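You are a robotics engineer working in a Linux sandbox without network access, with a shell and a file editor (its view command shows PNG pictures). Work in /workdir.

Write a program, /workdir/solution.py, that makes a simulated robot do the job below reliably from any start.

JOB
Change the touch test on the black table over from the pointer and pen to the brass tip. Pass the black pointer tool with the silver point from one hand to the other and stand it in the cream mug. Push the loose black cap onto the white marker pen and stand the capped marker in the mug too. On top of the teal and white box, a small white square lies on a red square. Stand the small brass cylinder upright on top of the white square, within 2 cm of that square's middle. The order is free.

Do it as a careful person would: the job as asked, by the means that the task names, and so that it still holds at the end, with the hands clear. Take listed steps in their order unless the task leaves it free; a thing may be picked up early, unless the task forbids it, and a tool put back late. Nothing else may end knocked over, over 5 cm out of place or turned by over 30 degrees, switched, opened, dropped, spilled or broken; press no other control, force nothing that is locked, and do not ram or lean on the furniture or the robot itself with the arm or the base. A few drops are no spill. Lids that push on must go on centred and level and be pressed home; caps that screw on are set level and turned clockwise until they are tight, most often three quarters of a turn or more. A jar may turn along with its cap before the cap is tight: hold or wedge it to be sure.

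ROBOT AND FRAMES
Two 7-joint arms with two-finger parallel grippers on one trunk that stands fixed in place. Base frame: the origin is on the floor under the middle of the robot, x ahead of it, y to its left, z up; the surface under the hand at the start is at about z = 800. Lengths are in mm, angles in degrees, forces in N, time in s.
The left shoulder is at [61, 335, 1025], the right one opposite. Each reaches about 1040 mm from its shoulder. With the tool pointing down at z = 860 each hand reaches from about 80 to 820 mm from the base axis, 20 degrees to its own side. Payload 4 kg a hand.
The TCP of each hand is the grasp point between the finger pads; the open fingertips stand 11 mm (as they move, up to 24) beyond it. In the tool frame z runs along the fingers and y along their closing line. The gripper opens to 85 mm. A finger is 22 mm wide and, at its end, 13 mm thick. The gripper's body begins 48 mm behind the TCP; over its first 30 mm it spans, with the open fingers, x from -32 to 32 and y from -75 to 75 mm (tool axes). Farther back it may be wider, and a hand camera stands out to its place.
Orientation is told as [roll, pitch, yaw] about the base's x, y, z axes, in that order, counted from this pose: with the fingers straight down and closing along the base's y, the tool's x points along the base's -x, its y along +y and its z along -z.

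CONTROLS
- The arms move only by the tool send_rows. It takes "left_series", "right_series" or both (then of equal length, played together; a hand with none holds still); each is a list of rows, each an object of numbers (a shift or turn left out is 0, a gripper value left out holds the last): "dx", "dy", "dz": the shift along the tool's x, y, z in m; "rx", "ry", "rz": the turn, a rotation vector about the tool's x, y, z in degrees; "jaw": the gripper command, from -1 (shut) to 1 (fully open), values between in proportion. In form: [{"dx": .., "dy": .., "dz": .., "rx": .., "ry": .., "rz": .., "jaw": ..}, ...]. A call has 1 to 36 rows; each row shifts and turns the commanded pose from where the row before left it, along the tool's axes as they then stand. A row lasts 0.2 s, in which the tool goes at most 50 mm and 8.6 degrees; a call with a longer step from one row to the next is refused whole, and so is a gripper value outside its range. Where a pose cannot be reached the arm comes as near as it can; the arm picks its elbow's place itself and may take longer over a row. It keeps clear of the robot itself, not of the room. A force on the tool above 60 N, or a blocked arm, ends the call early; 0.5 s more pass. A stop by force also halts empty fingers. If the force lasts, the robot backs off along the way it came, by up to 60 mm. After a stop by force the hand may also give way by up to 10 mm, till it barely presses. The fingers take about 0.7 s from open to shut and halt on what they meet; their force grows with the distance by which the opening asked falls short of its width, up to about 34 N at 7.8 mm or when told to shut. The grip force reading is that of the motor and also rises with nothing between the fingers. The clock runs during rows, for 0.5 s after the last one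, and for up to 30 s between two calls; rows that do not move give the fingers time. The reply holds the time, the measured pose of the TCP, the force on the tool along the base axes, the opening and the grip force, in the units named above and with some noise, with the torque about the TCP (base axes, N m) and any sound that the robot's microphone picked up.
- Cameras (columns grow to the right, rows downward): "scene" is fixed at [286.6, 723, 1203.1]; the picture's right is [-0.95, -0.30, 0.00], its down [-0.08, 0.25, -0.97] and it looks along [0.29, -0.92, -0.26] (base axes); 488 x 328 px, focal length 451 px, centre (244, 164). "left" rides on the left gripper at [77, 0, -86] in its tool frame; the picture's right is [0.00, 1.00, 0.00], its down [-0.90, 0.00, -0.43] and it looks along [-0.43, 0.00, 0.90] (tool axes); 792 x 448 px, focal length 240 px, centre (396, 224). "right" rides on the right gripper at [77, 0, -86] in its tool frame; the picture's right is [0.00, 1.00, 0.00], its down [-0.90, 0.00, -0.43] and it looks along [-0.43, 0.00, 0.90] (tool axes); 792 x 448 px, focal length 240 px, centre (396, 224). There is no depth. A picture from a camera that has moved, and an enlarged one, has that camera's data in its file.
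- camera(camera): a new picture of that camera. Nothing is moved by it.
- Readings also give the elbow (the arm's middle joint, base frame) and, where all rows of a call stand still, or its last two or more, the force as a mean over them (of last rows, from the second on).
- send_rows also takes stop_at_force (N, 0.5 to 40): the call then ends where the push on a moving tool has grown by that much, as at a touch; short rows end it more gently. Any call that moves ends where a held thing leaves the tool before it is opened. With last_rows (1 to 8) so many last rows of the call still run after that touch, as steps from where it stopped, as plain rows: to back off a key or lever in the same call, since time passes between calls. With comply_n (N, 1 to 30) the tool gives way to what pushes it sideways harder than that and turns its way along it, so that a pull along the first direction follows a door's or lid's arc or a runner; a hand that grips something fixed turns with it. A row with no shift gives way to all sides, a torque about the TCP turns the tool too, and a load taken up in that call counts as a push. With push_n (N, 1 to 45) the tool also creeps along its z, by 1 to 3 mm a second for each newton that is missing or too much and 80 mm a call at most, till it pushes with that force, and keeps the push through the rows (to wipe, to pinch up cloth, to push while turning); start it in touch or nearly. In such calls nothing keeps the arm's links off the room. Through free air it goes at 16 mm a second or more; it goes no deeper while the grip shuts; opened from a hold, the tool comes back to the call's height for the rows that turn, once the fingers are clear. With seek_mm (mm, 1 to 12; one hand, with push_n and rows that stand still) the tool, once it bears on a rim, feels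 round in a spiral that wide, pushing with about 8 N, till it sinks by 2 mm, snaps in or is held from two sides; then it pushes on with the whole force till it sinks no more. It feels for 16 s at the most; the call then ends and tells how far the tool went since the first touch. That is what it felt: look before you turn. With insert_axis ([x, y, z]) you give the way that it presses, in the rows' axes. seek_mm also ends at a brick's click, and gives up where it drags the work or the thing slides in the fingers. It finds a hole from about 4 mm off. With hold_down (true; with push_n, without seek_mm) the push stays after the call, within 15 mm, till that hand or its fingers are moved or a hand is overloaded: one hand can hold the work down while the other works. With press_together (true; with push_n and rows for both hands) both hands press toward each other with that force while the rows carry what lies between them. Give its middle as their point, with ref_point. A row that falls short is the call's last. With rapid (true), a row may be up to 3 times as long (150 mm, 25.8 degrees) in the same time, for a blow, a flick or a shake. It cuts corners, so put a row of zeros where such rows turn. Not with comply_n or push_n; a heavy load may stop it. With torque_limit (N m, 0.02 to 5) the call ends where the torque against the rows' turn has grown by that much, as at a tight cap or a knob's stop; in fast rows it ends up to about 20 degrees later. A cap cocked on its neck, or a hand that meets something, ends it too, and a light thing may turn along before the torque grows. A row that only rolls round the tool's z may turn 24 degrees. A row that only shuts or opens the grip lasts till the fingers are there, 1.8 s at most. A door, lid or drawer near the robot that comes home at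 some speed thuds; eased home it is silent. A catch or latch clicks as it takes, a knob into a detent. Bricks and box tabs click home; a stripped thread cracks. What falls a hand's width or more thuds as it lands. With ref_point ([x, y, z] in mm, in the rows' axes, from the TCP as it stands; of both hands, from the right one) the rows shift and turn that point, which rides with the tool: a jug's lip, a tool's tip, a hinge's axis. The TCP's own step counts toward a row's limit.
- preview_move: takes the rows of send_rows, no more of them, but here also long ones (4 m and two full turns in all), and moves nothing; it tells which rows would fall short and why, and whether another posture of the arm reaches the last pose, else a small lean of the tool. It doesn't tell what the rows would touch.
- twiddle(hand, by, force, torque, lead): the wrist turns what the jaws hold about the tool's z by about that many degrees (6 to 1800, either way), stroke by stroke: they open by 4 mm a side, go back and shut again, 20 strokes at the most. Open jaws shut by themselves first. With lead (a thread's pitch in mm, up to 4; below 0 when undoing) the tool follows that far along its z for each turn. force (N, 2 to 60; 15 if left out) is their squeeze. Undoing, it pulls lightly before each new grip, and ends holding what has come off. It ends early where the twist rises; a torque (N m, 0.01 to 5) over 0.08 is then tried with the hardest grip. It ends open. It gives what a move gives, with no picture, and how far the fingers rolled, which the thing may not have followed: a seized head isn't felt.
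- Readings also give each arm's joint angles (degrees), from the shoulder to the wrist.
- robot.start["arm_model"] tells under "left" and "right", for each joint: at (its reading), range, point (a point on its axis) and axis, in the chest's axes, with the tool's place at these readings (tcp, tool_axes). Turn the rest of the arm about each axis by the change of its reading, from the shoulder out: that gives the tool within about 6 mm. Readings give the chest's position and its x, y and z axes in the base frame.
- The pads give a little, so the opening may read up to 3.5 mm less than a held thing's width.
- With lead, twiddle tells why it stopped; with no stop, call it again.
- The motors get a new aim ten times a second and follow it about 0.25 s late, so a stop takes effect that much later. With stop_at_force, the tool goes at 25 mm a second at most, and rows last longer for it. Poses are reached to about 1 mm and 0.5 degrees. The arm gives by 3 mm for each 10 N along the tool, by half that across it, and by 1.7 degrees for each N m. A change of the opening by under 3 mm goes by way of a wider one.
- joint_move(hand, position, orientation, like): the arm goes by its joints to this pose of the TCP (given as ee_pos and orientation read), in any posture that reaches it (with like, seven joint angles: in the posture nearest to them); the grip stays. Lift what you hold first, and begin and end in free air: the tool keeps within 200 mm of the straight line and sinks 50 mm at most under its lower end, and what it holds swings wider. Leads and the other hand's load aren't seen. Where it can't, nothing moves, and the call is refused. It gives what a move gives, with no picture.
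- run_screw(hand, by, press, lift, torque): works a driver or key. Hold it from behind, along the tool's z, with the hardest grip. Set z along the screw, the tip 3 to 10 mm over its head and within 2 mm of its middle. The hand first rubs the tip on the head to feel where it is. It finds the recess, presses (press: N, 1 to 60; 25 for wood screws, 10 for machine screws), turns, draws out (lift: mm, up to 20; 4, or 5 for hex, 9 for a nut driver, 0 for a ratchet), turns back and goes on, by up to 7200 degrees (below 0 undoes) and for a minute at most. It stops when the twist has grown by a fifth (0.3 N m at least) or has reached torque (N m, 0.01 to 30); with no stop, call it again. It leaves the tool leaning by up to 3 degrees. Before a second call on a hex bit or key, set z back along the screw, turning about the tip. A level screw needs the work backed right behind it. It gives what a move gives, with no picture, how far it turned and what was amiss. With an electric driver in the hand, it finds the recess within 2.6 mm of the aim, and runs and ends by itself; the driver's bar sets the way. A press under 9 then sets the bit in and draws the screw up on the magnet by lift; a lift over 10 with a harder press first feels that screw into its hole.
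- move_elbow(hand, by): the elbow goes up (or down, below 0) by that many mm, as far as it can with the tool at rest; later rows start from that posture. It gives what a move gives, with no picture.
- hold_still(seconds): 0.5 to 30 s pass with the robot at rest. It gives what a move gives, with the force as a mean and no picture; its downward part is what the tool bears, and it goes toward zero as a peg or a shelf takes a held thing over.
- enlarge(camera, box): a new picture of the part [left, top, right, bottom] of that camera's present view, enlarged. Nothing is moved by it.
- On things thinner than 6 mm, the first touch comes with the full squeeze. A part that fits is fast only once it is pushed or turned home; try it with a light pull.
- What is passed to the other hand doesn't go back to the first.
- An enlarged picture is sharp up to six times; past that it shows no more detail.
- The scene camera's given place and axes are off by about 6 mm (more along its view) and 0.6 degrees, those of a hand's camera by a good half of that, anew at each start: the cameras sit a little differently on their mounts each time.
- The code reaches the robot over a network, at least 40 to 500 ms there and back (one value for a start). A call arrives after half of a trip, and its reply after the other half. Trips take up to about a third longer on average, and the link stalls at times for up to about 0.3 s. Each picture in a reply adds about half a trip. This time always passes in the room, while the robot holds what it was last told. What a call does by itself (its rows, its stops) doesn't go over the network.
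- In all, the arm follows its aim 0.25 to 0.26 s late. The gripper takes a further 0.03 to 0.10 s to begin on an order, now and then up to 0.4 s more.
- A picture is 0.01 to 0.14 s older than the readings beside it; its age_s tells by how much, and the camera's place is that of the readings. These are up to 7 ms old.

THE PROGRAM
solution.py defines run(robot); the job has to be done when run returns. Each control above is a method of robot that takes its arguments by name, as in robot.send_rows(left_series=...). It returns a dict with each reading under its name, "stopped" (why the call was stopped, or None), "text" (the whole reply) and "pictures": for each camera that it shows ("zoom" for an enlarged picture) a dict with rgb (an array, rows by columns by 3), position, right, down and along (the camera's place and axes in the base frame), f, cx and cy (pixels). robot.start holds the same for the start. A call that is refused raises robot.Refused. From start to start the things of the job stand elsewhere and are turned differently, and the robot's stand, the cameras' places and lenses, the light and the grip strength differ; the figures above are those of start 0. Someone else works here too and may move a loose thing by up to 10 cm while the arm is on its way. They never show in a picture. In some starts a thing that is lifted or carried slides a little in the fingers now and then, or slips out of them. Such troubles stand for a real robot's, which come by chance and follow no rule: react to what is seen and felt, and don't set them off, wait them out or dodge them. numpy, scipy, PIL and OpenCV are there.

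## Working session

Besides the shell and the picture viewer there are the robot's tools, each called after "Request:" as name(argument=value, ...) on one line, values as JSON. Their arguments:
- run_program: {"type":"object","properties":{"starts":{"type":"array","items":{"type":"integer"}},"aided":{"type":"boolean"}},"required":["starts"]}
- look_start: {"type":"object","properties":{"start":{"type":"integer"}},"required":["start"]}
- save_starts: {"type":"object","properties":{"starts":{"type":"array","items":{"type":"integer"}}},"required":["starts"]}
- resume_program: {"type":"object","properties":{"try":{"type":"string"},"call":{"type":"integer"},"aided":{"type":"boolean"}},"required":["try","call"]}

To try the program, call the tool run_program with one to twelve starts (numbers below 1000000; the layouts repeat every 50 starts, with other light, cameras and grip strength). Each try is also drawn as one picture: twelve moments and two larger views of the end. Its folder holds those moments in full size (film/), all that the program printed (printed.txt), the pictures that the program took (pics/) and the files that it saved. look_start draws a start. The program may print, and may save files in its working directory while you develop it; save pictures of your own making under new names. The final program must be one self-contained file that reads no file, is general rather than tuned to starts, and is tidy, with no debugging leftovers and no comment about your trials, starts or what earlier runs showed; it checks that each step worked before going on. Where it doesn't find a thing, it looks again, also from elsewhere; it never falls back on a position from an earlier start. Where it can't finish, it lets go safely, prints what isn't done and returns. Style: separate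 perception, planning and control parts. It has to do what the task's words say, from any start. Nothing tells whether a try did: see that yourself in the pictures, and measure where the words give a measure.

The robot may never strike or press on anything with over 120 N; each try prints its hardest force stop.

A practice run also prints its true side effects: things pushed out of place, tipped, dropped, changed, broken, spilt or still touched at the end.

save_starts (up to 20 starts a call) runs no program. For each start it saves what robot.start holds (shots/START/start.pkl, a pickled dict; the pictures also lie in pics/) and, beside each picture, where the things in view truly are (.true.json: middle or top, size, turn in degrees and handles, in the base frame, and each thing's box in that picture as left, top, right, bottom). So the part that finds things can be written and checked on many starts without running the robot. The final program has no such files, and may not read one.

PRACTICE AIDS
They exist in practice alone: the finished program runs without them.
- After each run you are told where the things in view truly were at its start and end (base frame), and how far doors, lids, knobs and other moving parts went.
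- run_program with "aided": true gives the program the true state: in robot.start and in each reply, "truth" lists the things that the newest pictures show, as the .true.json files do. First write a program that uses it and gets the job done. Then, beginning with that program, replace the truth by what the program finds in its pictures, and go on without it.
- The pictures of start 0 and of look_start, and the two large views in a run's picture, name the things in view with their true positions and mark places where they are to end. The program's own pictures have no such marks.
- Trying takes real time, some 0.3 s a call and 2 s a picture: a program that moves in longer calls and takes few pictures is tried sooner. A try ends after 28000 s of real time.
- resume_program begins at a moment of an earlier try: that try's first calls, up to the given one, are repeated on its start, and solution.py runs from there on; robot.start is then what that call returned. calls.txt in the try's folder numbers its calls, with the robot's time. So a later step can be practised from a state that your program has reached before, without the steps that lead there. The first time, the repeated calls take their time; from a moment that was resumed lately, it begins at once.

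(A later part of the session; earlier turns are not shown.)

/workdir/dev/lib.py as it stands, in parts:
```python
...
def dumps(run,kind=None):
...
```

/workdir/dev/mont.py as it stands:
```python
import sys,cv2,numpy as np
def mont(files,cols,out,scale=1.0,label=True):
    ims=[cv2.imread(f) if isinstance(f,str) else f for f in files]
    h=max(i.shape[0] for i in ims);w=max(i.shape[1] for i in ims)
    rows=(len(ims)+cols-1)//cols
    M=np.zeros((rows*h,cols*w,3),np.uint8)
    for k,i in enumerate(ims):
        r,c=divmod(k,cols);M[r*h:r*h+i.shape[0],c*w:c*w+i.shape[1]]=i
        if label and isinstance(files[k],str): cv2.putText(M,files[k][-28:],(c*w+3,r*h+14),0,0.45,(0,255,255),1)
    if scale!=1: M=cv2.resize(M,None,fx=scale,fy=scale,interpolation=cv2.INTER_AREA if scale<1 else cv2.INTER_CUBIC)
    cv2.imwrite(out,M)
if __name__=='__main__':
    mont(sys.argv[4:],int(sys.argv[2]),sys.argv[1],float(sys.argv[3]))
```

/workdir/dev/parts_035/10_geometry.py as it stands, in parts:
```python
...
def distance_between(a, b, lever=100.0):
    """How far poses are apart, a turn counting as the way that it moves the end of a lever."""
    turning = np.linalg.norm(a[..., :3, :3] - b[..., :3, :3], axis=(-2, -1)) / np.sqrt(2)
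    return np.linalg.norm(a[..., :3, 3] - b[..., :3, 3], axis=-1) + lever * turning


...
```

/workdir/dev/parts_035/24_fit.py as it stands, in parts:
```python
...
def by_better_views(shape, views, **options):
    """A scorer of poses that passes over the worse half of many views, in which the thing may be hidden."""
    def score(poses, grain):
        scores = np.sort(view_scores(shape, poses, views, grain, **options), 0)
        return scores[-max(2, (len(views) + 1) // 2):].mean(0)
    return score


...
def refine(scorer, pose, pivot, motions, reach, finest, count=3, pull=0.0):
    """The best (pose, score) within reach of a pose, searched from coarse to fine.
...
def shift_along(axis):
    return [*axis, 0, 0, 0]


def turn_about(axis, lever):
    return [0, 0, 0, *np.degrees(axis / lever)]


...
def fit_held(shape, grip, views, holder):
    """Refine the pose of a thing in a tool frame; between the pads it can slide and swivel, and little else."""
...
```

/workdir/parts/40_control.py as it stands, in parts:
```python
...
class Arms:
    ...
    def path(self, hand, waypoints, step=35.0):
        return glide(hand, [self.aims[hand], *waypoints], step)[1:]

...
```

```bash
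cd /workdir; cat parts/60_job.py; cat dev/t1.py dev/lib.py dev/debug.py
```

```text
# ======================================================================================
# The job
# ======================================================================================

LEAST_IN_MUG_SCORE = {POINTER: 0.12, CAPPED: 0.17}
SQUARE_TOLERANCE = 12.0
ROUNDS, TRIES, MOST_KNOCKS = 5, 3, 2
NOT_DONE = {POINTER: "the pointer is not passed over and standing in the mug",
            CAPPED: "the marker is not capped and standing in the mug",
            BRASS: "the brass cylinder is not standing on the white square"}


def exists(plans, limit=9.0):
    return any(plan.cost < limit for plan in itertools.islice(plans, 1))


class Job(Skills):
    """The three tasks. Each goes on from the present state, so that it can be called again after trouble."""

    def __init__(self, robot):
        super().__init__(robot)
        self.receiver = None
        self.capped = False
        self.blocked_spots = []
        self.front_down = {}    # which way round each thing has been carried to the mug

    def take_stock(self):
        views = self.survey()
        self.recognise(BOX, views, BOX_AREA)
        self.find(BOX)
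        self.recognise(WHITE_SQUARE, views, around(self.scene.poses[BOX][:3, 3], 150))
        for shape in (MUG, MARKER, POINTER, BRASS, CAP):
            self.recognise(shape, views, WORK_AREA)

    def free_hands(self, *needed):
        for hand, load in list(self.scene.loads.items()):
            if load.shape not in needed:
                self.set_aside(hand)

    # The mug

    def mug_floor(self):
        self.find(MUG)
        return along(self.scene.poses[MUG], MUG_DEPTH)

    def mug_plans(self, hand, load):
        goals, costs = mug_goals(self.scene, load, self.blocked_spots)
        return put_plans(self.scene, hand, self.arms.tool(hand), load, goals, costs, MUG_DEPTH + 35)

    def check_mug(self, shape):
        """Look into the mug from several sides; returns whether a thing stands in it."""
        top, wides, views = self.mug_floor() + (MUG_DEPTH + 20) * Z, [], []
        for _ in range(4):
            hand = self.peer_at(top, used=[view.eye for view in wides], slant=38)
            wides.append(self.eyes.wide(hand))
            views += self.eyes.close(wides[-1], outline_points(MUG, self.scene.poses[MUG]), 50.0)
            if len(views) < 2:
                continue
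            self.confirm(MUG, wides[-2:])
            pose, score = fit_in_mug(shape, self.scene.poses[MUG], views[-2:], self.front_down[shape])
            if score > LEAST_IN_MUG_SCORE[shape]:
                self.scene.poses[shape] = pose
                self.scene.last_seen.pop(shape, None)
                self.placed.add(shape)
                return True
        return False

    def stand_in_mug(self, shape, hands, ends, helpers=()):
        floor = self.mug_floor()
        if shape in self.front_down and shape in self.scene.last_seen:
            self.attempt(self.find, shape)
            if shape not in self.scene.poses and self.check_mug(shape):
                return
        hand = self.take(shape, hands, lambda h: fit_to_stand(h, shape, ends, floor),
                         lambda h, load: exists(self.mug_plans(h, load)), helpers)
        load = self.scene.loads[hand]
        self.front_down[shape] = load.grip[2, 2] > 0
        plan = self.bring_over(hand, MUG, lambda: self.mug_plans(hand, load))
        short = self.lower(plan)
        foot = along(self.held_pose(hand), shape.length * self.front_down[shape])
        self.recognise(MUG, [self.eyes.wide(OTHER[hand])], around(self.mug_floor(), 120))
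        if short > 12 or np.linalg.norm((foot - self.mug_floor())[:2]) > MUG_BORE:
            self.blocked_spots.append(foot)
            self.arms.move(hand, [plan.hover])
            raise Trouble(f"the {shape.name} did not go down into the mug")
        self.let_go(plan)
        self.blocked_spots.clear()
        self.scene.forget(shape)
        if not self.check_mug(shape):
            raise Trouble(f"the {shape.name} is not to be seen in the mug")

    def stow_pointer(self):
        self.free_hands(POINTER)
        self.mug_floor()
        if self.receiver is None:
            hands = [self.first_hand[POINTER]] if POINTER in self.first_hand else HANDS
            giver = self.take(POINTER, hands, lambda _: POINTER_FRONT,
                              lambda hand, load: exists(handover_plans(self.scene, hand, load)))
            load = self.take_over_pointer(giver)
            self.receiver = OTHER[giver]
            self.hand_on(giver, load)
        self.stand_in_mug(POINTER, [self.receiver], POINTER_BUTT)

    def cap_grasps(self, hand):
        """Grasps of the cap's closed end with which the capped marker can be stood in the mug."""
        frames, costs = CAP_END
        return frames, fit_to_stand(hand, CAPPED, (seated(0.0) @ frames, costs), self.mug_floor())[1]

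    def can_be_capped(self, cap, hand, marker):
        """Whether a marker is held with its nib toward the hand's camera and within the cap's reach."""
        return marker.grip[0, 2] > 0.75 and exists(capping_plans(self.scene, hand, marker, cap))

    def find_cap_mouth(self):
        """Look at one end of the cap to see whether it is the open one."""
        cap = self.scene.poses[CAP]
        hand = self.peer_at(CAP.middle(cap), facing=cap[:3, 2])
        views = self.look(hand, CAP, cap)
        self.confirm(CAP, views)
        cap = self.scene.poses[CAP]
        facing = cap if (views[0].eye - CAP.middle(cap)) @ cap[:3, 2] > 0 else cap @ CAP.reversal
        self.scene.poses[CAP] = facing if shows_mouth(facing, views[-1]) else facing @ CAP.reversal

    def choose_cap_hand(self):
        def effort(hand):
            ways = (self.ways_to_take(CAP, [hand], self.cap_grasps),
                    self.ways_to_take(MARKER, [OTHER[hand]], lambda _: MARKER_MIDDLE))
            return sum(next((plan.cost for plan in way), 20.0) for way in ways)

        held = self.scene.holder(CAP) or OTHER.get(self.scene.holder(MARKER))
        if held:
            return held
        self.find(MARKER)
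        return min(HANDS, key=effort)

    def stow_marker(self):
        self.free_hands(MARKER, CAP, CAPPED)
        if not self.capped:
            if self.scene.holder(CAP) is None:
                self.find(CAP)
                if CAP in self.first_hand or abs(self.scene.poses[CAP][2, 2]) < 0.9:
                    self.find_cap_mouth()
            cap_hand = self.choose_cap_hand()
            marker_hand = OTHER[cap_hand]
            self.take(CAP, [cap_hand], self.cap_grasps,
                      lambda _, load: load.grip[2, 2] > 0.1 and load.is_firm(), [marker_hand])
            self.take(MARKER, [marker_hand], lambda _: MARKER_MIDDLE,
                      functools.partial(self.can_be_capped, self.scene.loads[cap_hand]), [cap_hand])
            if self.scene.holder(CAP) is None:
                return
            load = self.put_cap_on(marker_hand)
            self.capped = True
            self.hand_on(marker_hand, load)
        self.stand_in_mug(CAPPED, HANDS, CAPPED_END)

    # The white square

    def square_plans(self, hand, load):
        return put_plans(self.scene, hand, self.arms.tool(hand), load, *square_goals(self.scene), 35)

    def brass_is_set(self):
        if BRASS not in self.scene.poses:
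            return False
        brass, square = self.scene.poses[BRASS], self.scene.poses[WHITE_SQUARE]
        offset = BRASS.middle(brass) - square[:3, 3] - BRASS.length / 2 * Z
        return abs(brass[2, 2]) > 0.95 and abs(offset[2]) < 3 and np.linalg.norm(offset) < SQUARE_TOLERANCE

    def check_square(self):
        """Look whether the brass cylinder stands on the white square."""
        square = self.scene.poses[WHITE_SQUARE][:3, 3]
        self.scene.poses[BRASS] = make_pose(square) @ BRASS.rests[0].pose
        self.placed.discard(BRASS)
        hand = self.peer_at(square + 20 * Z, slant=45)
        views = self.look(hand, BRASS, self.scene.poses[BRASS])
        self.confirm(BRASS, views)
        self.confirm(WHITE_SQUARE, views)
        if self.brass_is_set():
            self.placed.add(BRASS)

    def set_brass(self):
        self.free_hands(BRASS)
        self.find(WHITE_SQUARE)
        if self.scene.holder(BRASS) is None:
            self.find(BRASS)
        if not self.brass_is_set():
            square = self.scene.poses[WHITE_SQUARE][:3, 3]
            hand = self.take(BRASS, HANDS, lambda h: fit_to_stand(h, BRASS, BRASS_TOP, square),
                             lambda h, load: exists(self.square_plans(h, load)))
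            plan = self.bring_over(hand, WHITE_SQUARE, lambda: self.square_plans(hand, self.scene.loads[hand]))
            if abs(self.lower(plan)) > 8:
                self.arms.move(hand, [plan.hover])
                raise Trouble("the brass cylinder did not come down on the white square")
            self.let_go(plan)
        self.check_square()

    # The whole

    def attempt(self, step, *arguments):
        try:
            step(*arguments)
        except (Trouble, Knock, self.arms.robot.Refused) as trouble:
            self.note_losses()
            print("Trouble:", trouble)

    def release(self, hand):
        """Set down whatever a hand still holds, if need be right where the hand is."""
        self.attempt(self.set_aside, hand)
        if self.scene.loads.pop(hand, None):
            tool = self.arms.tool(hand)
            self.arms.feel(hand, shifted(tool, (TABLE_Z - tool[2, 3]) * Z), 3.0)
            self.arms.set_opening(hand, self.arms.opening(hand) + 20)
            self.back_off(hand)

    def work_through(self):
        """Do the tasks in turn and come back to those that fail; a filled mug could bar the way to the cylinder."""
        tasks = {BRASS: self.set_brass, POINTER: self.stow_pointer, CAPPED: self.stow_marker}
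        for round_number in range(ROUNDS):
            for shape, task in tasks.items():
                for _ in range(TRIES):
                    if shape not in self.placed and self.arms.knocks < MOST_KNOCKS:
                        self.attempt(task)
                self.attempt(self.free_hands)
                if shape not in self.placed:
                    self.attempt(self.regroup)
            if self.arms.knocks >= MOST_KNOCKS:
                break
            if round_number == 0:
                self.placed.discard(BRASS)    # it is looked at again once the other work is over

    def do(self):
        self.attempt(self.take_stock)
        if BOX in self.scene.poses:
            self.work_through()
        for hand in HANDS:
            self.attempt(self.release, hand)
        for hand in HANDS:
            self.attempt(self.go_home, hand)
        missing = [report for shape, report in NOT_DONE.items() if shape not in self.placed]
        print("Not done: " + "; ".join(missing) if missing else "Done.")


def run(robot):
    Job(robot).do()
from lib import *
D=[d for d in dumps(sys.argv[1]) if d['kind']=='held' and d['n'] in map(int,sys.argv[2:])]
ims=[]
for d in D:
    sh=d['shape']
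    for v in d['views']:
        tool=v.hands[d['holder']][0]
        im=draw(v,sh,tool@d['grip'],col=(0,0,255))
        ims.append(cv2.resize(draw(v,sh,tool@d['fit'],im),(660,373)))
cv2.imwrite('/workdir/dev/o.png',np.vstack([np.hstack(ims[i:i+2]) for i in range(0,len(ims),2)]))
import glob,pickle,time,sys
src=''.join(open(f).read() for f in sorted(glob.glob('/workdir/parts/*.py')))
exec(compile(src,'parts','exec'),globals())
np.set_printoptions(precision=2,suppress=True,linewidth=200)
def load_survey(d):
    S,T=pickle.load(open(d+'/shots.pkl','rb'))
    V=[]
    for tag,h,c,(p,R) in S:
        other=[s for s in S if s[0]==tag and s[1]!=h][0]
        v=View(c,h,{h:(make_pose(p,R),85.),OTHER[h]:(make_pose(*other[3]),85.)});v.tag=tag;V.append(v)
    return V,T
NAMES={'pointer':'black pointer tool','marker':'white marker pen','cap':'black marker cap','brass cylinder':'brass test cylinder','mug':'mug','box':'teal and white box','red square':'red test square','white square':'white square'}
def true_xy(shape,T):
    t=T[NAMES[shape.name]];c=np.array(t['centre'],float)
    if shape is MUG:c=c-17.8*heading(t['yaw'])
    return c[:2],t['yaw']+(90 if shape is MARKER else 0)
def draw(view,shape,pose,im=None,col=(0,255,0),k=1):
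    if im is None: im=cv2.resize(view.rgb[:,:,::-1],None,fx=k,fy=k)
    p,t,w=shape.outline(apply(inverse(pose[None]),[view.eye])[:,0])
    for q in view.project(apply(pose,p[0][w[0]>0])):
        if abs(q).max()<1e4: cv2.circle(im,tuple(np.round((q+.5)*k-.5).astype(int).tolist()),1,col,-1)
    return im
SH={s.name:s for s in (POINTER,MARKER,CAPPED,CAP,BRASS,MUG,BOX,WHITE_SQUARE)}
def mkview(d):
    P=d['pose'];v=View(dict(rgb=cv2.imdecode(d['png'],1),f=d['f'],cx=d['cx'],cy=d['cy'],position=P[:3,3],right=P[:3,0],down=P[:3,1],along=P[:3,2]),d['hand'],d['hands']);return v
def dumps(run,kind=None):
    out=[]
    with open(f'/workdir/runs/{run}/dump.pkl','rb') as f:
        while True:
            try:d=pickle.load(f)
            except EOFError:break
            if kind in(None,d['kind']):
                d['views']=[mkview(v) for v in d['views']];d['shape']=SH[d['shape']];d['run']=run;out.append(d)
    return out
from mont import mont


# ---------------------------------------------------------------- development logging
import pickle, time, traceback
np.set_printoptions(precision=1, suppress=True, linewidth=250)
_LOG = open('log.txt', 'a')
_J = [None]
_DUMP = []
_NAMES = {'pointer': 'black pointer tool', 'marker': 'white marker pen', 'capped marker': 'white marker pen', 'cap': 'black marker cap',
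          'brass cylinder': 'brass test cylinder', 'mug': 'mug', 'box': 'teal and white box', 'white square': 'white square'}
_T = {}
_N = [0]
def _log(*a):
    print(f"[{_N[0]} {_J[0].arms.reply.get('time_s', 0):.0f}s c{time.process_time():.0f}]", *a, file=_LOG, flush=True)
def _desc(hand, t):
    z = t[:3, 2]
    return f'{hand[0]}{t[:3,3].round()} tilt {angle_between(-Z,z):.0f} az {bearing(z):.0f} tw {twist_of(hand,t):.0f}'
def _gd(g):
    return f'o{g[:3,3]} ax{np.degrees(np.arctan2(g[0,2],g[2,2])):.1f}'
class _Spy:
    def __init__(self, robot):
        self._r, self.start, self.Refused = robot, robot.start, robot.Refused
    def __getattr__(self, name):
        f = getattr(self._r, name)
        def call(**k):
            r = f(**k); _N[0] += 1
            for t in r.get('truth') or []: _T[t['name']] = t
            ex = [l for l in r['text'].split('\n') if l and not l.startswith(('left_', 'right_', 'chest', 'time_s')) and 'allow' not in l]
            if name == 'preview_move':
                if 'fall short' in r['text']: _log('  preview:', r['text'][:230].replace('\n', ' '))
            elif name not in ('camera', 'enlarge'):
                _J[0].arms.reply = r
                for h in HANDS:
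                    if h + '_series' in k or k.get('hand') == h:
                        t = _J[0].arms.tool(h)
                        _log('   ', name[:4], len(k.get(h + '_series', [])), k.get('stop_at_force', ''), _desc(h, t), 'w', r[h + '_gripper_width'], r[h + '_grip_force'], 'F', r[h + '_ft_force'],
                             'q', np.round(r[h + '_joint angles']).astype(int).tolist(), 'de', int(np.linalg.norm(elbow_and_wrist(h, t)[0] - r[h + '_elbow'])), r['stopped'] or '', ex or '')
            return r
        return call
def _wrap(cls, name, before=None, after=None):
    f = getattr(cls, name)
    def g(self, *a, **k):
        if before: before(self, *a, **k)
        try:
            r = f(self, *a, **k)
        except Trouble as e:
            if not getattr(e, 'seen', 0): e.seen = 1; _log('TROUBLE in', name, e)
            raise
        if after: after(self, r, *a, **k)
        return r
    setattr(cls, name, g)
def _nm(a): return ' '.join(x.name if isinstance(x, Shape) else x for x in a if isinstance(x, (Shape, str)))
for _n in 'shove pick lay_down bring_over take_over_pointer check_square put_cap_on press_cap aim_cap watch go_home let_go hand_on stow_pointer stow_marker set_brass check_mug confirm find lower'.split():
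    if hasattr(Job, _n):
        _wrap(Job, _n, None if _n in ('find', 'go_home', 'confirm') else (lambda n: lambda s, *a, **k: _log(n, _nm(a)))(_n))
def _rec(s, r, shape, views, area, doubt=0):
    t = _T.get(_NAMES[shape.name]); p = s.scene.poses.get(shape)
    sc = None if p is None else round(fit_resting(shape, p, views, 0.3, 1.0)[1], 2)
    _log('  recognise', shape.name, r, sc, None if p is None else (shape.middle(p), round(float(bearing(p[:3, 2]))), round(p[2, 2])), t and (t['centre'], t['yaw'], t['tilt']))
    if not r: _dump('rec', shape=shape.name, views=views, area=area, pose=p, truth=t)
_wrap(Job, 'recognise', after=_rec)
def _dump(kind, views, **k):
    vs = [dict(png=cv2.imencode('.png', v.rgb)[1], f=v.f, cx=v.cx, cy=v.cy, pose=v.pose, hand=v.hand, hands=v.hands) for v in views]
    with open('dump.pkl', 'ab') as f: pickle.dump(dict(kind=kind, n=_N[0], views=vs, **k), f)
_fit_held = fit_held
def fit_held(shape, grip, views, holder):
    g, s = _fit_held(shape, grip, views, holder)
    t = _T.get(_NAMES[shape.name]); w = _J[0].arms.tool(holder) @ g
    _log('  held', shape.name, holder, len(views), f'{s:.2f}', _gd(grip), '->', _gd(g), '| mid', along(w, 64.5 if shape is CAPPED else shape.length / 2), f'tilt {angle_between(w[:3,2], Z):.1f}', t and (t['centre'], t['yaw'], t['tilt']))
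    _dump('held', views, shape=shape.name, grip=grip, fit=g, score=s, holder=holder, truth=t)
    return g, s
_fit_in_mug = fit_in_mug
def fit_in_mug(shape, mug, views, fd):
    p, s = _fit_in_mug(shape, mug, views, fd)
    t = _T.get(_NAMES[shape.name])
    _log('  in mug', shape.name, f'{s:.2f}', along(p, 64.5 if shape is CAPPED else shape.length / 2), f'tilt {angle_between(p[:3,2], Z):.1f}', t and (t['centre'], t['yaw'], t['tilt']))
    _dump('mug', views, shape=shape.name, mug=mug, fit=p, score=s, truth=t)
    return p, s
_wrap(Job, 'approach', lambda s, p: _log('  plan', f'{p.cost:.1f}', _desc(p.hand, p.tool), p.opening, '' if p.grip is None else _gd(p.grip)))
def run(robot):
    job = _J[0] = Job(_Spy(robot))
    for t in robot.start.get('truth') or []: _T[t['name']] = t
    try:
        job.do()
    except Exception:
        _log(traceback.format_exc()); print(traceback.format_exc()[-600:])
    _log('END', [s.name for s in job.placed]); print('placed', len(job.placed), 'calls', _N[0], 'cpu', int(time.process_time()))
```

```bash
cd /workdir/dev; cat > t_h2.py <<'E'
from lib import *
import os
def fit2(shape, grip, views, holder):
    lever = max(0.4 * shape.length, 35.0)
    free = [shift_along(X), shift_along(Z), turn_about(Y, lever)]
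    slight = [shift_along(Y), turn_about(np.cross(Y, grip[:3, 2]), lever)]
    scorer = by_better_views(shape, views, tinted=False, sharp=True, holder=holder)
    searches = [(free, reach) for reach in (6.0, 12.0, 24.0)] + [([shift_along(grip[:3, 2]), free[2], slight[1]], 18.0)]
    starts = [grip] + [refine(scorer, grip, 15 * Z, motions, reach, 1.5, 3 + 3*(motions is not free), pull=0.002 * reach)[0] for motions, reach in searches]
    fits = [refine(scorer, start, 15 * Z, free + slight, 1.0, 0.5, 1) for start in starts]
    return max(fits, key=lambda fit: fit[1] - 0.002 * distance_between(fit[0], grip))
runs=sorted(os.path.basename(os.path.dirname(f)) for f in glob.glob('/workdir/runs/*/dump.pkl') if os.path.basename(os.path.dirname(f))[:3] in sys.argv[1].split(','))
n=0;ta=tb=0
for r in runs:
    for d in dumps(r,'held'):
        t=time.time();a=fit_held(d['shape'],d['grip'],d['views'],d['holder']);ta+=time.time()-t
        t=time.time();b=fit2(d['shape'],d['grip'],d['views'],d['holder']);tb+=time.time()-t;n+=1
        if distance_between(a[0],b[0],50)>1.5 or a[1]<0.3: print(r,d['n'],d['shape'].name,f'{a[1]:.2f} {b[1]:.2f} d {distance_between(a[0],b[0],50):.1f} from prior {distance_between(a[0],d["grip"],50):.1f} {distance_between(b[0],d["grip"],50):.1f}',flush=True)
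print(n,ta/n,tb/n)
E
timeout 560 python3 t_h2.py 036,035
```

```text
035_start53 99 marker 0.41 0.43 d 3.4 from prior 1.5 3.1
035_start55 48 pointer 0.48 0.51 d 4.8 from prior 4.1 8.8
035_start60 120 marker 0.39 0.39 d 3.8 from prior 5.2 4.4
035_start60 148 capped marker 0.54 0.55 d 2.9 from prior 2.7 3.4
035_start62 122 capped marker 0.50 0.53 d 3.9 from prior 3.3 4.6
035_start78 113 pointer 0.29 0.29 d 0.0 from prior 1.8 1.8
035_start78 174 marker 0.24 0.24 d 0.0 from prior 3.4 3.4
035_start78 275 brass cylinder 0.51 0.52 d 2.0 from prior 3.0 4.2
035_start78 332 marker 0.39 0.40 d 1.9 from prior 2.2 1.6
035_start78 359 capped marker 0.48 0.51 d 1.7 from prior 5.3 7.0
036_start100 93 pointer 0.43 0.44 d 5.5 from prior 3.6 5.8
036_start101 64 pointer 0.35 0.48 d 4.4 from prior 7.7 10.0
036_start102 63 pointer 0.36 0.39 d 41.5 from prior 38.7 21.9
036_start102 79 pointer 0.20 0.20 d 0.0 from prior 6.8 6.8
036_start102 178 marker 0.39 0.40 d 1.9 from prior 3.3 3.4
036_start104 272 capped marker 0.53 0.57 d 5.0 from prior 5.9 10.6
036_start111 161 capped marker 0.57 0.58 d 2.0 from prior 4.2 2.2
036_start113 129 cap 0.45 0.45 d 1.5 from prior 2.6 2.3
121 0.6557592734817631 0.8065583883238233
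```

```bash
cd /workdir; cat parts/32_plans.py
```

```text
# --- ways through free air -------------------------------------------------------------

HOME = {hand: tool_pose((465, 300 * SIDE[hand], 950), 15, -30 * SIDE[hand], -30 * SIDE[hand]) for hand in HANDS}
WAITING = {hand: tool_pose((410, 170 * SIDE[hand], 885), 5, 0, -30 * SIDE[hand]) for hand in HANDS}
ASIDE = {hand: tool_pose((380, 465 * SIDE[hand], 1045), 5, 10 * SIDE[hand], 0) for hand in HANDS}


def glide(hand, waypoints, step=35.0, turn_step=8.0):
    """Closely spaced poses through the waypoints, along which lean and twist change evenly."""
    poses = [waypoints[0]]
    for ends in map(np.array, zip(waypoints, waypoints[1:])):
        state = np.column_stack([ends[:, :3, 3], swing(ends[:, :3, 2]), twist_of(hand, ends)])
        change = state[1] - state[0]
        turning = np.linalg.norm(change[3:6]) + abs(change[6])
        count = int(max(np.linalg.norm(change[:3]) / step, turning / turn_step)) + 1
        states = state[0] + np.linspace(0, 1, count + 1)[1:, None] * change
        poses.extend(make_pose(states[:, :3], rotation(states[:, 3:6]) @ rotation(states[:, 6:] * Z) @ WORKING_AXES))
    return np.array(poses)


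def threaded(hand, start, goal, toll, step=20.0, patience=900):
    """Waypoints of a search in short steps through tight places; toll(poses) is the cost of passing them."""
    turning = glide(hand, [start, goal], turn_step=2.0)[:, :3, :3]
    moves = np.column_stack(grid(*[(-1, 0, 1)] * 3))
    queue, seen = [(0.0, 0.0, ((0, 0, 0),))], {(0, 0, 0)}

    def poses_at(cells):
        points = start[:3, 3] + step * np.array(cells)
        gone, left = (np.linalg.norm(points - end[:3, 3], axis=1) for end in (start, goal))
        share = ramp(gone / (gone + left + 1e-9), 0.3, 0.7)
        return make_pose(points, turning[np.round(share * (len(turning) - 1)).astype(int)]), left / step

    while queue and patience:
        _, cost, way = heapq.heappop(queue)
        if poses_at(way[-1:])[1][0] < 1:
            return [*poses_at(way)[0], goal]
        cells = [cell for cell in map(tuple, way[-1] + moves) if cell not in seen]
        seen.update(cells)
        if cells:
            poses, left = poses_at(cells)
            costs = cost + np.linalg.norm(np.subtract(cells, way[-1]), axis=1) * (1 + toll(poses))
            for k in np.flatnonzero(np.isfinite(costs)):
                heapq.heappush(queue, (costs[k] + 3 * left[k], costs[k], (*way, cells[k])))
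        patience -= 1
    return [start, goal]


def routes(hand, start, goal, spheres, solids):
    """Lists of waypoints that lead clear from start to goal, the best first."""
    def raised(pose, z):
        return shifted(pose, max(z - pose[2, 3], 0) * Z)

    def plain_gaps(poses):
        return np.minimum(clearance(poses, spheres, solids, hand), table_gap(poses, spheres) + 5)

    def gaps_at(poses):
        """Gaps, with the tightness of either end excused close to that end."""
        return plain_gaps(poses) + sum(excused * (distance_between(poses, end) < 45) for end, excused in ends)

    def cost_of(waypoints):
        poses = glide(hand, waypoints, 15.0, 4.0)
        gaps, awkward = gaps_at(poses), np.minimum(strain(hand, poses, slack=1.08), 20).max()
        return len(poses) / 80 + crowding(gaps.min(), 30) + crowding(gaps, 40).mean() + awkward / 4

    first, last = plain_gaps(np.array([start, goal]))
    if last <= 0:
        return []
    ends = [(start, max(4 - first, 0)), (goal, max(4 - last, 0))]
    options = [[start, goal]]
    for z in (930, 990, 1050, 1110):
        up, over = raised(start, z), raised(goal, z)
        options += [[start, up, over, goal], [start, up, raised(HOME[hand], z), over, goal],
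                    [start, up, make_pose(over[:3, 3], up[:3, :3]), over, goal],
                    [start, up, make_pose(up[:3, 3], over[:3, :3]), over, goal]]
    costs = [cost_of(waypoints) for waypoints in options]
    if min(costs) > 1.8:
        def toll(poses):
            return 4 * crowding(gaps_at(poses) - 2, 30) + strain(hand, poses, slack=1.04)

        tight_first = first < last
        way = threaded(hand, *((start, goal) if tight_first else (goal, start)), toll)
        options.append(way if tight_first else way[::-1])
        costs.append(cost_of(options[-1]))
    return [options[k] for k in np.argsort(costs) if np.isfinite(costs[k])]


# --- choosing where a hand goes --------------------------------------------------------

@dataclass
class Plan:
    """A hand pauses at hover and then works at tool: it takes a thing with grip, or pushes it by stroke."""
    hand: str
    cost: float
    hover: np.ndarray
    tool: np.ndarray
    opening: float = None
    grip: np.ndarray = None
    stroke: np.ndarray = None
    partner: "Plan" = None


def best_first(costs, further, batch=200, most=6000):
    """(index, cost) in about rising order; the further, dearer cost is worked out batch by batch."""
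    order = np.argsort(costs)[:min(np.isfinite(costs).sum(), most)]
    waiting = []
    for start in range(0, len(order), batch):
        indices = order[start:start + batch]
        waiting = sorted(waiting + [w for w in zip(costs[indices] + further(indices), indices) if np.isfinite(w[0])])
        while waiting and waiting[0][0] < costs[indices[-1]] + 0.4 * (1 + start / batch):
            yield waiting.pop(0)[::-1]
    yield from (w[::-1] for w in waiting)


def cheapest_first(series):
    """Several series of plans, merged into one."""
    return heapq.merge(*series, key=lambda plan: plan.cost)


def backed_off(tools, distance):
    """Tool poses drawn back halfway between their own axis and straight up."""
    return shifted(tools, distance * unit(Z - tools[..., :3, 2]))


def rolls_of(shape):
    return np.arange(0, 360, 90 if shape is POINTER else 15)


def grasps(shape, stations, slants, favourite, sides=(0, 180)):
    """Tool poses in a thing's frame with their costs.

    The pads meet the axis at a station, a depth behind the fingertips; the tool is slanted
    against the axis, and its camera is toward the back end (side 0) or the front end (180).
    """
    station, slant, depth, side, roll = grid(stations, slants, (-2, 0, 2, 4, 6.5, 9, 12), sides, rolls_of(shape))
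    overlap = depth * np.sin(np.radians(slant)) + 11 * np.abs(np.cos(np.radians(slant)))
    frames = (turn(Z, roll) @ make_pose(np.outer(station, Z)) @ turn(Y, slant) @ turn(Z, side)
              @ make_pose(np.outer(depth - fingertip(2 * shape.radius), Z)))
    costs = ((station - favourite[0]) / 25) ** 2 + ((slant - favourite[1]) / 45) ** 2 + (12 - depth) / 12
    firm = overlap > (1.5 if shape is POINTER else 3.5)
    return frames[firm], (costs + np.maximum(6.5 - overlap, 0) / 4)[firm]


def from_either_end(shape, choices):
    frames, costs = choices
    return np.concatenate([frames, shape.reversal @ frames]), np.tile(costs, 2)


END_SLANTS = (30, 40, 50, 60)
ANY_SLANTS = np.arange(20, 161, 10)
POINTER_FRONT = grasps(POINTER, (48, 56), ANY_SLANTS[2:-2], (56, 95))
POINTER_BUTT = grasps(POINTER, (12,), END_SLANTS, (12, 45))
MARKER_MIDDLE = grasps(MARKER, (30, 45, 58), (60, 75, 90, 105), (55, 85), sides=(180,))
CAP_END = grasps(CAP, (10,), (15, 25, 35, 45, 55), (10, 35))
CAPPED_END = from_either_end(CAPPED, grasps(CAPPED, (16,), END_SLANTS, (16, 45)))
BRASS_TOP = grasps(BRASS, (15,), END_SLANTS, (15, 42))
ANYHOW = {POINTER: grasps(POINTER, (14, 28, 42, 56), ANY_SLANTS, (42, 90)),
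          MARKER: grasps(MARKER, (20, 50, 80), ANY_SLANTS, (55, 90)),
          CAPPED: grasps(CAPPED, (40, 71, 102), ANY_SLANTS, (71, 90)),
          CAP: grasps(CAP, (12, 21, 30), ANY_SLANTS, (15, 75)),
          BRASS: grasps(BRASS, (9, 20, 31), np.arange(0, 181, 10), (20, 90))}
REGRASP_COST = 2.5


def pick_plans(scene, hand, now, shape, choices):
    """Ways to pick up a resting thing. Closing askew, the fingers turn, roll or tip it into line."""
    pose, width = scene.poses[shape], 2 * shape.radius
    frames, costs = choices
    lies = abs(pose[2, 2]) < 0.5
    usable = np.flatnonzero(table_gap(pose @ frames, hand_spheres(width)) > 1.5)
    index, skew, roll, spare = grid(usable, np.arange(-48, 49, 12) if lies else (-20, -10, 0, 10, 20),
                                    (-16, -8, 0, 8, 16) if lies and shape is POINTER else (0,), (6, 12))
    frames, costs = frames[index.astype(int)], costs[index.astype(int)]
    openings = 2 * (shape.radius + spare + 11 * np.abs(np.sin(np.radians(skew)))) / np.cos(np.radians(skew))
    openings = np.minimum(4 * np.ceil(openings / 4), FULL_OPENING)
    aligned = pose @ frames
    pivots = Z if lies else np.cross(aligned[:, :3, 1], Z)
    tools = turned_about(pose @ turn(Z, roll) @ frames, along(aligned, fingertip(width) - 8), skew[:, None] * pivots)
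    hovers = backed_off(tools, 70)
    costs = (costs + (skew / 30) ** 2 + 0.4 * (spare < 10) + 12 * tools[:, 2, 1] ** 2 + distance_between(hovers, now) / 1500
             + np.maximum(strain(hand, tools), strain(hand, hovers)))
    for opening in np.unique(openings):
        group = (openings == opening) & np.isfinite(costs)
        costs[group] += crowding(table_gap(tools[group], hand_spheres(opening)) - 1.5, 2.0) / 3
    solids, itself = scene.solids(without=shape), thing_solids(shape, pose, margin=1.0)

    def further(indices):
        extra = np.zeros(len(indices))
        for opening in np.unique(openings[indices]):
            group = openings[indices] == opening
            way = np.stack([backed_off(tools[indices[group]], distance) for distance in (0, 20, 45, 70)])
            spheres = hand_spheres(opening)
            gaps = clearance(way, spheres, solids, hand)
            gaps[0] = np.minimum(gaps[0], clearance(way[0], hand_spheres(width), solids))
            extra[group] = (crowding(np.minimum(gaps.min(0) + 4, gaps[-1]), 24.0) + 3 * (gaps.min(0) < 0)
                            + crowding(clearance(way[:2], spheres, itself).min(0), 3.0))
        return extra

    for k, cost in best_first(costs, further):
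        yield Plan(hand, cost, hovers[k], tools[k], openings[k], inverse(frames[k]))


SHOVE = 55.0


def shoves(shape, pose):
    """Pushes along the table: where each meets a thing, its direction and about where it leaves the thing."""
    lies = abs(pose[2, 2]) < 0.5
    ahead, half = (heading(bearing(pose[:3, 2])), shape.length / 2) if lies else (X, shape.radius)
    middle = shape.middle(pose)
    for lengthwise in (ahead, -ahead):
        across = np.cross(Z, lengthwise)
        yield middle - half * lengthwise, lengthwise, shifted(pose, SHOVE * lengthwise)
        yield middle - shape.radius * across, across, shifted(pose, SHOVE * across)
        for end in (-1, 1) if half > 40 else ():
            turned = turned_about(pose, middle - 0.5 * end * half * lengthwise, 36.0 * end * Z)
            yield middle + 0.7 * end * half * lengthwise - shape.radius * across, across, turned


def awkwardness(scene, hand, shape, pose):
    """The cost of picking a thing up from a pose; if it cannot be done, more the farther out and tighter it lies."""
    scene = copy.copy(scene)
    scene.poses = {**scene.poses, shape: pose}
    gap = clearance(pose[None], load_spheres(Load(shape, np.eye(4))), scene.solids(without=shape))[0]
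    hopeless = 12 + np.linalg.norm(shape.middle(pose) - HOME[hand][:3, 3]) / 50 - gap / 10
    plans = pick_plans(scene, hand, HOME[hand], shape, ANYHOW[shape])
    return next((plan.cost for plan in plans), hopeless) if gap > -6 else np.inf


def shove_plans(scene, hand, shape):
    """Ways to push a thing with shut fingers from where it cannot be grasped to a better place."""
    tilt, azimuth, twist, standoff = grid(np.arange(5, 66, 12), np.arange(-180, 180, 20), np.arange(-135, 136, 22.5), (22, 42))
    spheres, pose = hand_spheres(0), scene.poses[shape]
    tools = tool_pose(np.zeros(3), tilt, azimuth, twist)
    tools = shifted(tools, -along(tools, fingertip(0)))
    rise = 3 - table_gap(shifted(tools, TABLE_Z * Z), spheres)
    solids, itself = scene.solids(without=shape), thing_solids(shape, pose)

    def plans(point, direction, outcome):
        starts = shifted(tools, point * (1, 1, 0) + np.outer(TABLE_Z + rise, Z) - np.outer(standoff, direction))
        strokes, hovers = np.outer(standoff - 12 + SHOVE, direction), shifted(starts, 70 * Z)
        costs = np.max([strain(hand, poses) for poses in (hovers, starts, shifted(starts, strokes))], 0)
        costs += np.where(rise < 16, rise / 10 + standoff / 40, np.inf)

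        def further(indices):
            down = np.stack([shifted(starts[indices], z * Z) for z in (0, 20, 45, 70)])
            onward = np.stack([shifted(starts[indices], share * strokes[indices]) for share in (0.33, 0.67, 1.0)])
            return (crowding(clearance(np.concatenate([down, onward]), spheres, solids, hand).min(0))
                    + crowding(clearance(down, spheres, itself).min(0), 2.0))

        for k, cost in best_first(costs + awkwardness(scene, hand, shape, outcome), further):
            yield Plan(hand, cost, hovers[k], starts[k], 2.0, stroke=strokes[k])

    return cheapest_first(plans(*shove) for shove in shoves(shape, pose))


def put_plans(scene, hand, now, load, goals, costs, rise):
    """Ways to lower a held thing by rise to one of the goal poses and to draw the hand back."""
    width = 2 * load.shape.radius
    closed, opened = hand_spheres(width), hand_spheres(width + 16)
    core = load_spheres(load) - (0, 0, 0, 6)    # the load itself may brush past what is in its way
    tools = goals @ inverse(load.grip)
    short = np.maximum(-table_gap(tools, closed), 0)
    tools = shifted(tools, np.outer(short, Z))
    hovers = shifted(tools, rise * Z)
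    costs = (costs + np.maximum(strain(hand, tools), strain(hand, hovers)) + distance_between(hovers, now) / 500
             + np.where(short < 15, short / 3, np.inf))
    solids = scene.solids()

    def further(indices):
        down = np.stack([shifted(tools[indices], z * Z) for z in np.linspace(10, rise, 2 + int(rise / 30))])
        back = np.stack([backed_off(tools[indices], distance) for distance in (0, 60)])
        return (crowding(clearance(down, closed, solids, hand).min(0), 10.0)
                + 3 * crowding(clearance(down, core, solids).min(0), 11.0)
                + crowding(clearance(back, opened, solids, hand).min(0)))

    for k, cost in best_first(costs, further, batch=120):
        yield Plan(hand, cost, hovers[k], tools[k], width + 16)


def upright_goals(shape, front_down, feet, leans):
    """Poses that stand a thing on one end at each foot with its lean, at all yaws."""
    index, yaw = grid(range(len(feet)), np.arange(0, 360, 10))
    index = index.astype(int)
    goals = make_pose(feet[index], rotation(leans[index])) @ turn(Z, yaw) @ standing(shape.length).pose
    return (goals if front_down else goals @ shape.reversal), index


def fit_to_stand(hand, shape, choices, foot):
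    """The grasps, each with the least strain of standing the thing at foot added to its cost."""
    frames, costs = choices
    goals = make_pose(foot) @ turn(Z, np.arange(0, 360, 15)) @ standing(shape.length).pose
    upended = np.where(frames[:, 2:3, 2:3] > 0, frames, shape.reversal @ frames)
    camera_low = upended[:, 2, 0] > 0
    return frames, costs + strain(hand, goals @ upended[:, None]).min(1) + 0.7 * camera_low


def square_goals(scene):
    goals, index = upright_goals(BRASS, True, scene.poses[WHITE_SQUARE][None, :3, 3], np.zeros((1, 3)))
    return goals, np.zeros(len(index))


def mug_goals(scene, load, avoided=()):
    """Poses in the mug that lean toward its wall, away from the spots where the thing was stopped."""
    side, offset, lean = grid(np.arange(0, 360, 30), (4, 10, 15, 20, 23), (0, 4, 8))
    feet = along(scene.poses[MUG], MUG_DEPTH) + heading(side) * offset[:, None]
    leans = np.cross(Z, heading(side)) * lean[:, None]
    costs = (8 - lean) / 20 + sum(2 * (np.linalg.norm((feet - spot)[:, :2], axis=1) < 12) for spot in avoided)
    fits = offset + MUG_DEPTH * np.tan(np.radians(lean)) + load.shape.radius < MUG_BORE - 3
    goals, index = upright_goals(load.shape, load.grip[2, 2] > 0, feet[fits], leans[fits])
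    return goals, costs[fits][index]


def room_round(scene, points):
    """How far it is from points on the table to whatever stands there."""
    column = np.array([(0, 0, 15, 0), (0, 0, 60, 0)], float)
    return clearance(make_pose(points), column, scene.solids(), far=200.0)


def table_goals(scene, taker, load, choices):
    """Poses on free parts of the table from which a hand can take the thing up again in a chosen way."""
    shape, (frames, prices) = load.shape, choices
    x, y, yaw = grid((440, 500, 560, 620, 680), np.arange(-300, 121, 60), np.arange(0, 360, 15))
    places = make_pose(np.column_stack([x, y, np.full(len(x), TABLE_Z)])) @ turn(Z, yaw)
    room = 2 * crowding(room_round(scene, places[:, :3, 3]) - shape.length / 2, 70)
    goals, costs = [], []
    for rest in shape.rests:
        tools = shifted(rest.pose, TABLE_Z * Z) @ frames
        level = (table_gap(tools, hand_spheres(2 * shape.radius)) > 1.5) & (np.abs(tools[:, 2, 1]) < 0.1)
        few = np.flatnonzero(level)[np.argsort(prices[level])[:12]]
        tools = (places @ rest.pose)[:, None] @ frames[few]
        efforts = strain(taker, tools) + prices[few]
        again = np.full(len(places), 5.0)
        if len(few):
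            easiest = tools[np.arange(len(places)), efforts.argmin(1)]
            gaps = clearance(easiest, hand_spheres(2 * shape.radius + 24), scene.solids(), taker)
            again = np.minimum(again, efforts.min(1) + crowding(gaps - 10, 30))
        for roll, pitch in itertools.product(rolls_of(shape), (0, -18, 18)) if rest.period else [(0, 0)]:
            on_one_end = turned_about(rest.pose, along(rest.pose, shape.length * (pitch < 0)), -pitch * Y)
            goals.append(places @ on_one_end @ turn(Z, roll))
            costs.append(again + room + abs(pitch) / 6 + 1.5 * (rest is not shape.rests[0]))
    return np.concatenate(goals), np.concatenate(costs)


def meeting_tools(scene, holder):
    """Tool poses low over a free part of the table between the arms, with their costs."""
    x, y = grid((420, 470, 520), np.arange(-150, 101, 50))
    spots = np.column_stack([x, y, np.full(len(x), TABLE_Z)])
    prices = np.abs(x - 470) / 300 + np.abs(y) / 200 + 2 * np.maximum(1 - room_round(scene, spots) / 130, 0)
    spot, height, tilt, azimuth, twist = grid(np.argsort(prices)[:2], (110, 170), np.arange(15, 91, 15),
                                              np.arange(-120, 121, 20), np.arange(-135, 136, 15))
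    spot = spot.astype(int)
    tools = tool_pose(spots[spot] + np.outer(height, Z), tilt, azimuth, twist)
    costs = strain(holder, tools) + (height - 110) / 150 + 3 * np.maximum(tools[:, 2, 1] ** 2 - 0.5, 0)
    best = np.argsort(costs)[:2500]
    return tools[best], costs[best]


def meeting_plans(scene, holder, load, choices, backs, opening, brought=None):
    """Ways for the other hand, open that wide or bringing a load, to meet a held thing in the air.

    The choices are its tool poses in the thing's frame, and backs the shifts from them to its hover.
    """
    partner, (frames, prices) = OTHER[holder], choices
    width, spheres = 2 * load.shape.radius, hand_spheres(opening)
    near, off = load.grip @ frames, load.grip @ shifted(frames, backs)
    in_the_way = hand_solids(np.eye(4), width + 16) + hand_solids(make_pose(-30 * Z), width + 16)
    prices = prices + crowding(clearance(np.stack([near, (near + off) / 2, off]), spheres, in_the_way).min(0))
    kept = np.argsort(prices)[:min(np.isfinite(prices).sum(), 32)]

    tools, own = meeting_tools(scene, holder)
    meets = tools[:, None] @ near[kept]
    apart = (along(tools, -WRIST_TO_TCP)[:, None, 1] - along(meets, -WRIST_TO_TCP)[..., 1]) * SIDE[holder]
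    costs = (own[:, None] + prices[kept] + strain(partner, meets) + crowding(apart - 150, 280)).ravel()
    solids = scene.solids()

    def poses_of(indices):
        tool, choice = tools[indices // len(kept)], kept[indices % len(kept)]
        return tool, tool @ near[choice], tool @ off[choice]

    def further(indices):
        tool, meet, hover = poses_of(indices)
        extra = strain(partner, hover) / 2 + strain(holder, tool @ make_pose(-70 * Z)) / 2
        for hand, poses, body in ((holder, tool, hand_spheres(width, load)), (partner, meet, spheres),
                                  (partner, hover, hand_spheres(opening, brought))):
            extra += crowding(np.minimum(clearance(poses, body, solids, hand), table_gap(poses, body)) - 10, 30)
        return extra

    for k, cost in best_first(costs, further, batch=120):
        tool, meet, hover = poses_of(k)
        yield Plan(holder, cost, tool, tool, partner=Plan(partner, cost, hover, meet, opening, inverse(meet) @ tool @ load.grip))


def handover_plans(scene, giver, load):
    frames, costs = fit_to_stand(OTHER[giver], POINTER, POINTER_BUTT, along(scene.poses[MUG], MUG_DEPTH))
    return meeting_plans(scene, giver, load, (frames, costs), -60 * frames[:, :3, 2], 2 * POINTER.radius + 22)


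CAP_STANDOFF, PEEK_DEPTH = 38.0, 32.0


def seated(roll):
    """The cap's pose on the marker."""
    return make_pose(CAPPED.length * Z) @ turn(Z, roll) @ turn(X, 180)


def peek_shift(tools, axis):
    """From where the cap is home to ahead of the nib and aside; PEEK_DEPTH farther in, both cameras see both things."""
    return CAP_STANDOFF * axis - 35 * unit(tools[..., :3, 0] - (tools[..., :3, 0] @ axis)[..., None] * axis)


def capping_plans(scene, holder, marker, cap):
    frames = seated(rolls_of(CAP)) @ inverse(cap.grip)
    in_line = np.abs((marker.grip @ frames)[:, 1, 1])    # crossed hands see each other's load from the side
    return meeting_plans(scene, holder, marker, (frames, 3 * in_line ** 2), peek_shift(frames, Z), 2 * CAP.radius, cap)


def look_plans(hand, now, point, spheres, solids, screens, facing=None, used=(), slant=75):
    """Poses from which the hand's camera sees a point past the screens.

    It should look along facing (either way), if that is given, not from an eye used before,
    and not much more than slant from straight down.
    """
    tilt, azimuth, twist, distance = grid(np.arange(5, 80, 12.5), np.arange(-180, 180, 20),
                                          np.arange(-90, 91, 30), (220, 300, 400))
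    tools = tool_pose(np.zeros(3), tilt, azimuth, twist)
    sights = tools[:, :3, :3] @ SIGHT
    eyes = point - distance[:, None] * sights
    tools = shifted(tools, eyes - tools[:, :3, :3] @ CAMERA_PLACE)
    costs = (strain(hand, tools) + distance / 300 + distance_between(tools, now) / 700
             + crowding(table_gap(tools, spheres) - 30, 40) + (np.maximum(angle_between(-Z, sights) - slant, 0) / 12) ** 2)
    if facing is not None:
        costs += 3 * (1 - np.abs(sights @ facing))
    for eye in used:
        costs += 3 * np.maximum(1 - angle_between(-sights, eye - point) / 50, 0)

    def further(indices):
        reaches = np.arange(40, 380, 12)
        beads = np.array([(*(CAMERA_PLACE + reach * SIGHT), 8.0) for reach in reaches])
        hidden = [clearance(tools[k][None], beads[reaches < distance[k] - 50], screens)[0] < 0 for k in indices]
        return crowding(clearance(tools[indices], spheres, solids, hand, 60.0) - 15, 40) + 3.0 * np.array(hidden)

    for k, cost in best_first(costs, further, batch=80):
        yield Plan(hand, cost, tools[k], tools[k])
```

```bash
cd /workdir; grep -v "^\[[0-9]* [0-9]*s c[0-9]*\]     " runs/036_start102/log.txt | cut -c1-220 | sed -n 1,70p
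```

```text
[10 12s c9]   recognise box True 0.7 (array([652., 216., 880.]), 0, 1) None
[10 12s c10]   recognise white square True 0.56 (array([639.8, 188.8, 897. ]), 0, 1) None
[10 12s c11]   recognise mug True 0.64 (array([739.8, -81. , 847.5]), 0, -1) None
[10 12s c15]   recognise marker True 0.5 (array([ 571.8, -136.5,  808.5]), 90, 0) None
[10 12s c19]   recognise pointer True 0.49 (array([849.5, -12.3, 811. ]), 68, 0) None
[10 12s c21]   recognise brass cylinder True 0.63 (array([496.8, 125.5, 820. ]), 0, -1) None
[10 12s c32]   recognise cap True 0.49 (array([ 450.2, -179.8,  821. ]), 0, -1) None
[10 12s c32] set_brass 
[10 12s c32] pick brass cylinder
[12 44s c33]   plan 0.5 l[491. 126. 835.] tilt 30 az 0 tw 0 52.0 o[ 7.5  0.  -1.3] ax-30.0
[16 46s c34]   recognise brass cylinder True 0.76 (array([497.5, 125.8, 820. ]), 0, -1) None
[22 56s c34] bring_over left white square
[22 56s c34]   plan 1.1 l[634. 189. 932.] tilt 30 az 0 tw 0 41.0 
[24 60s c34] watch right
[30 65s c35]   held brass cylinder left 2 0.47 o[ 7.5  0.  -1.3] ax-30.0 -> o[ 6.2 -0.5 -2.2] ax-30.8 | mid [637.4 191.1 952.5] tilt 178.2 None
[32 65s c36]   recognise white square True 0.41 (array([640., 190., 897.]), 0, 1) None
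[32 65s c36]   plan 0.8 l[636. 189. 932.] tilt 31 az -3 tw 0 41.0 
[34 69s c36] lower 
[36 73s c36] let_go 
[38 76s c36] check_square 
[40 80s c37] watch left
[44 82s c38]   recognise brass cylinder True 0.65 (array([640.5, 188.8, 917. ]), 0, -1) None
[44 82s c38]   recognise white square True 0.61 (array([639.8, 190. , 897. ]), 0, 1) None
[44 82s c38] stow_pointer 
[44 82s c38] pick pointer
[44 82s c41]   plan 6.4 l[844.  -7. 828.] tilt 31 az -51 tw -66 85.0 o[48.5  0.  47.7] ax-120.0
[48 92s c42]   recognise pointer True 0.66 (array([849.8, -12.8, 811. ]), 68, 0) None
[53 102s c43] take_over_pointer left
[63 119s c46]   held pointer left 2 0.36 o[48.5  0.  47.7] ax-120.0 -> o[76.7  0.8 29.9] ax-113.9 | mid [430.1 -68.7 916.3] tilt 96.3 None
[70 131s c46] TROUBLE in take_over_pointer the right hand did not get hold of the pointer
[70 131s c46] stow_pointer 
[70 131s c46] take_over_pointer left
[79 138s c48]   held pointer left 2 0.20 o[76.7  0.8 29.9] ax-113.9 -> o[76.2  3.1 30.8] ax-109.1 | mid [436.  -16.3 908.3] tilt 90.6 None
[83 145s c48] TROUBLE in take_over_pointer the right hand did not get hold of the pointer
[83 145s c48] stow_pointer 
[83 145s c49] take_over_pointer left
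[92 148s c51]   held pointer left 2 0.42 o[76.2  3.1 30.8] ax-109.1 -> o[59.9  4.3 58.7] ax-120.0 | mid [423.7 -21.6 891.6] tilt 83.3 None
[97 158s c51] hand_on left
[99 161s c52] bring_over right mug
[99 161s c52]   plan 2.4 r[749. -72. 922.] tilt 42 az 6 tw 10 40.0 
[101 167s c53] watch left
[107 172s c54]   held pointer right 2 0.50 o[7.8 0.7 3.2] ax-49.7 -> o[8.1 0.3 5.4] ax-50.9 | mid [752.3 -73.9 984.9] tilt 170.9 None
[109 172s c55]   recognise mug True 0.63 (array([739.5, -81.8, 847.5]), 0, -1) None
[109 172s c56]   plan 1.4 r[748. -91. 923.] tilt 44 az 2 tw -2 40.0 
[115 176s c57]   held pointer right 2 0.49 o[8.1 0.3 5.4] ax-50.9 -> o[ 7.5 -0.1  5.3] ax-50.3 | mid [751.6 -89.5 986.2] tilt 173.4 None
[117 176s c57]   recognise mug True 0.64 (array([739.5, -82. , 847.5]), 0, -1) None
[117 176s c58]   plan 1.3 r[748. -73. 924.] tilt 43 az 7 tw 10 40.0 
[123 180s c59]   held pointer right 2 0.49 o[ 7.5 -0.1  5.3] ax-50.3 -> o[ 7.  -0.1  5.3] ax-50.3 | mid [752.9 -75.3 988. ] tilt 172.1 None
[125 180s c59]   recognise mug True 0.64 (array([739.5, -81.8, 847.5]), 0, -1) None
[125 180s c60]   plan 1.2 r[749. -73. 924.] tilt 43 az 7 tw 10 40.0 
[127 184s c60] lower 
[130 192s c60]   recognise mug True 0.5 (array([739.2, -80.5, 847.5]), 0, -1) None
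[130 192s c60] let_go 
[132 195s c60] check_mug pointer
[134 200s c60] watch right
[138 202s c61] watch right
[142 204s c61]   recognise mug True 0.49 (array([739.5, -80.8, 847.5]), 0, -1) None
[142 204s c67]   in mug pointer 0.16 [754.  -76.6 864.9] tilt 167.9 None
[142 204s c67] stow_marker 
[142 204s c68] pick cap
[144 215s c69]   plan 0.4 l[ 447. -174.  842.] tilt 35 az -60 tw -60 44.0 o[ 5.7 -0.   3.7] ax-35.0
[148 219s c72]   recognise cap True 0.67 (array([ 450.4, -181. ,  821. ]), 0, -1) None
[154 231s c72] pick marker
[156 236s c72]   plan 0.9 r[ 572. -143.  826.] tilt 0 az 61 tw 90 44.0 o[-58.   -0.   17.5] ax90.0
[160 240s c74]   recognise marker True 0.51 (array([ 572.2, -135.8,  808.5]), 88, 0) None
[160 240s c74]   recognise mug False 0.0 (array([739.5, -80.8, 847.5]), 0, -1) None
[166 249s c74] put_cap_on right
[171 257s c75] press_cap right
[171 257s c75] aim_cap right
[176 259s c76]   held cap left 2 0.46 o[5.7 0.  3.7] ax-35.0 -> o[ 5.1 -1.1  2.9] ax-36.6 | mid [444.7  67.1 944.7] tilt 114.4 None
```

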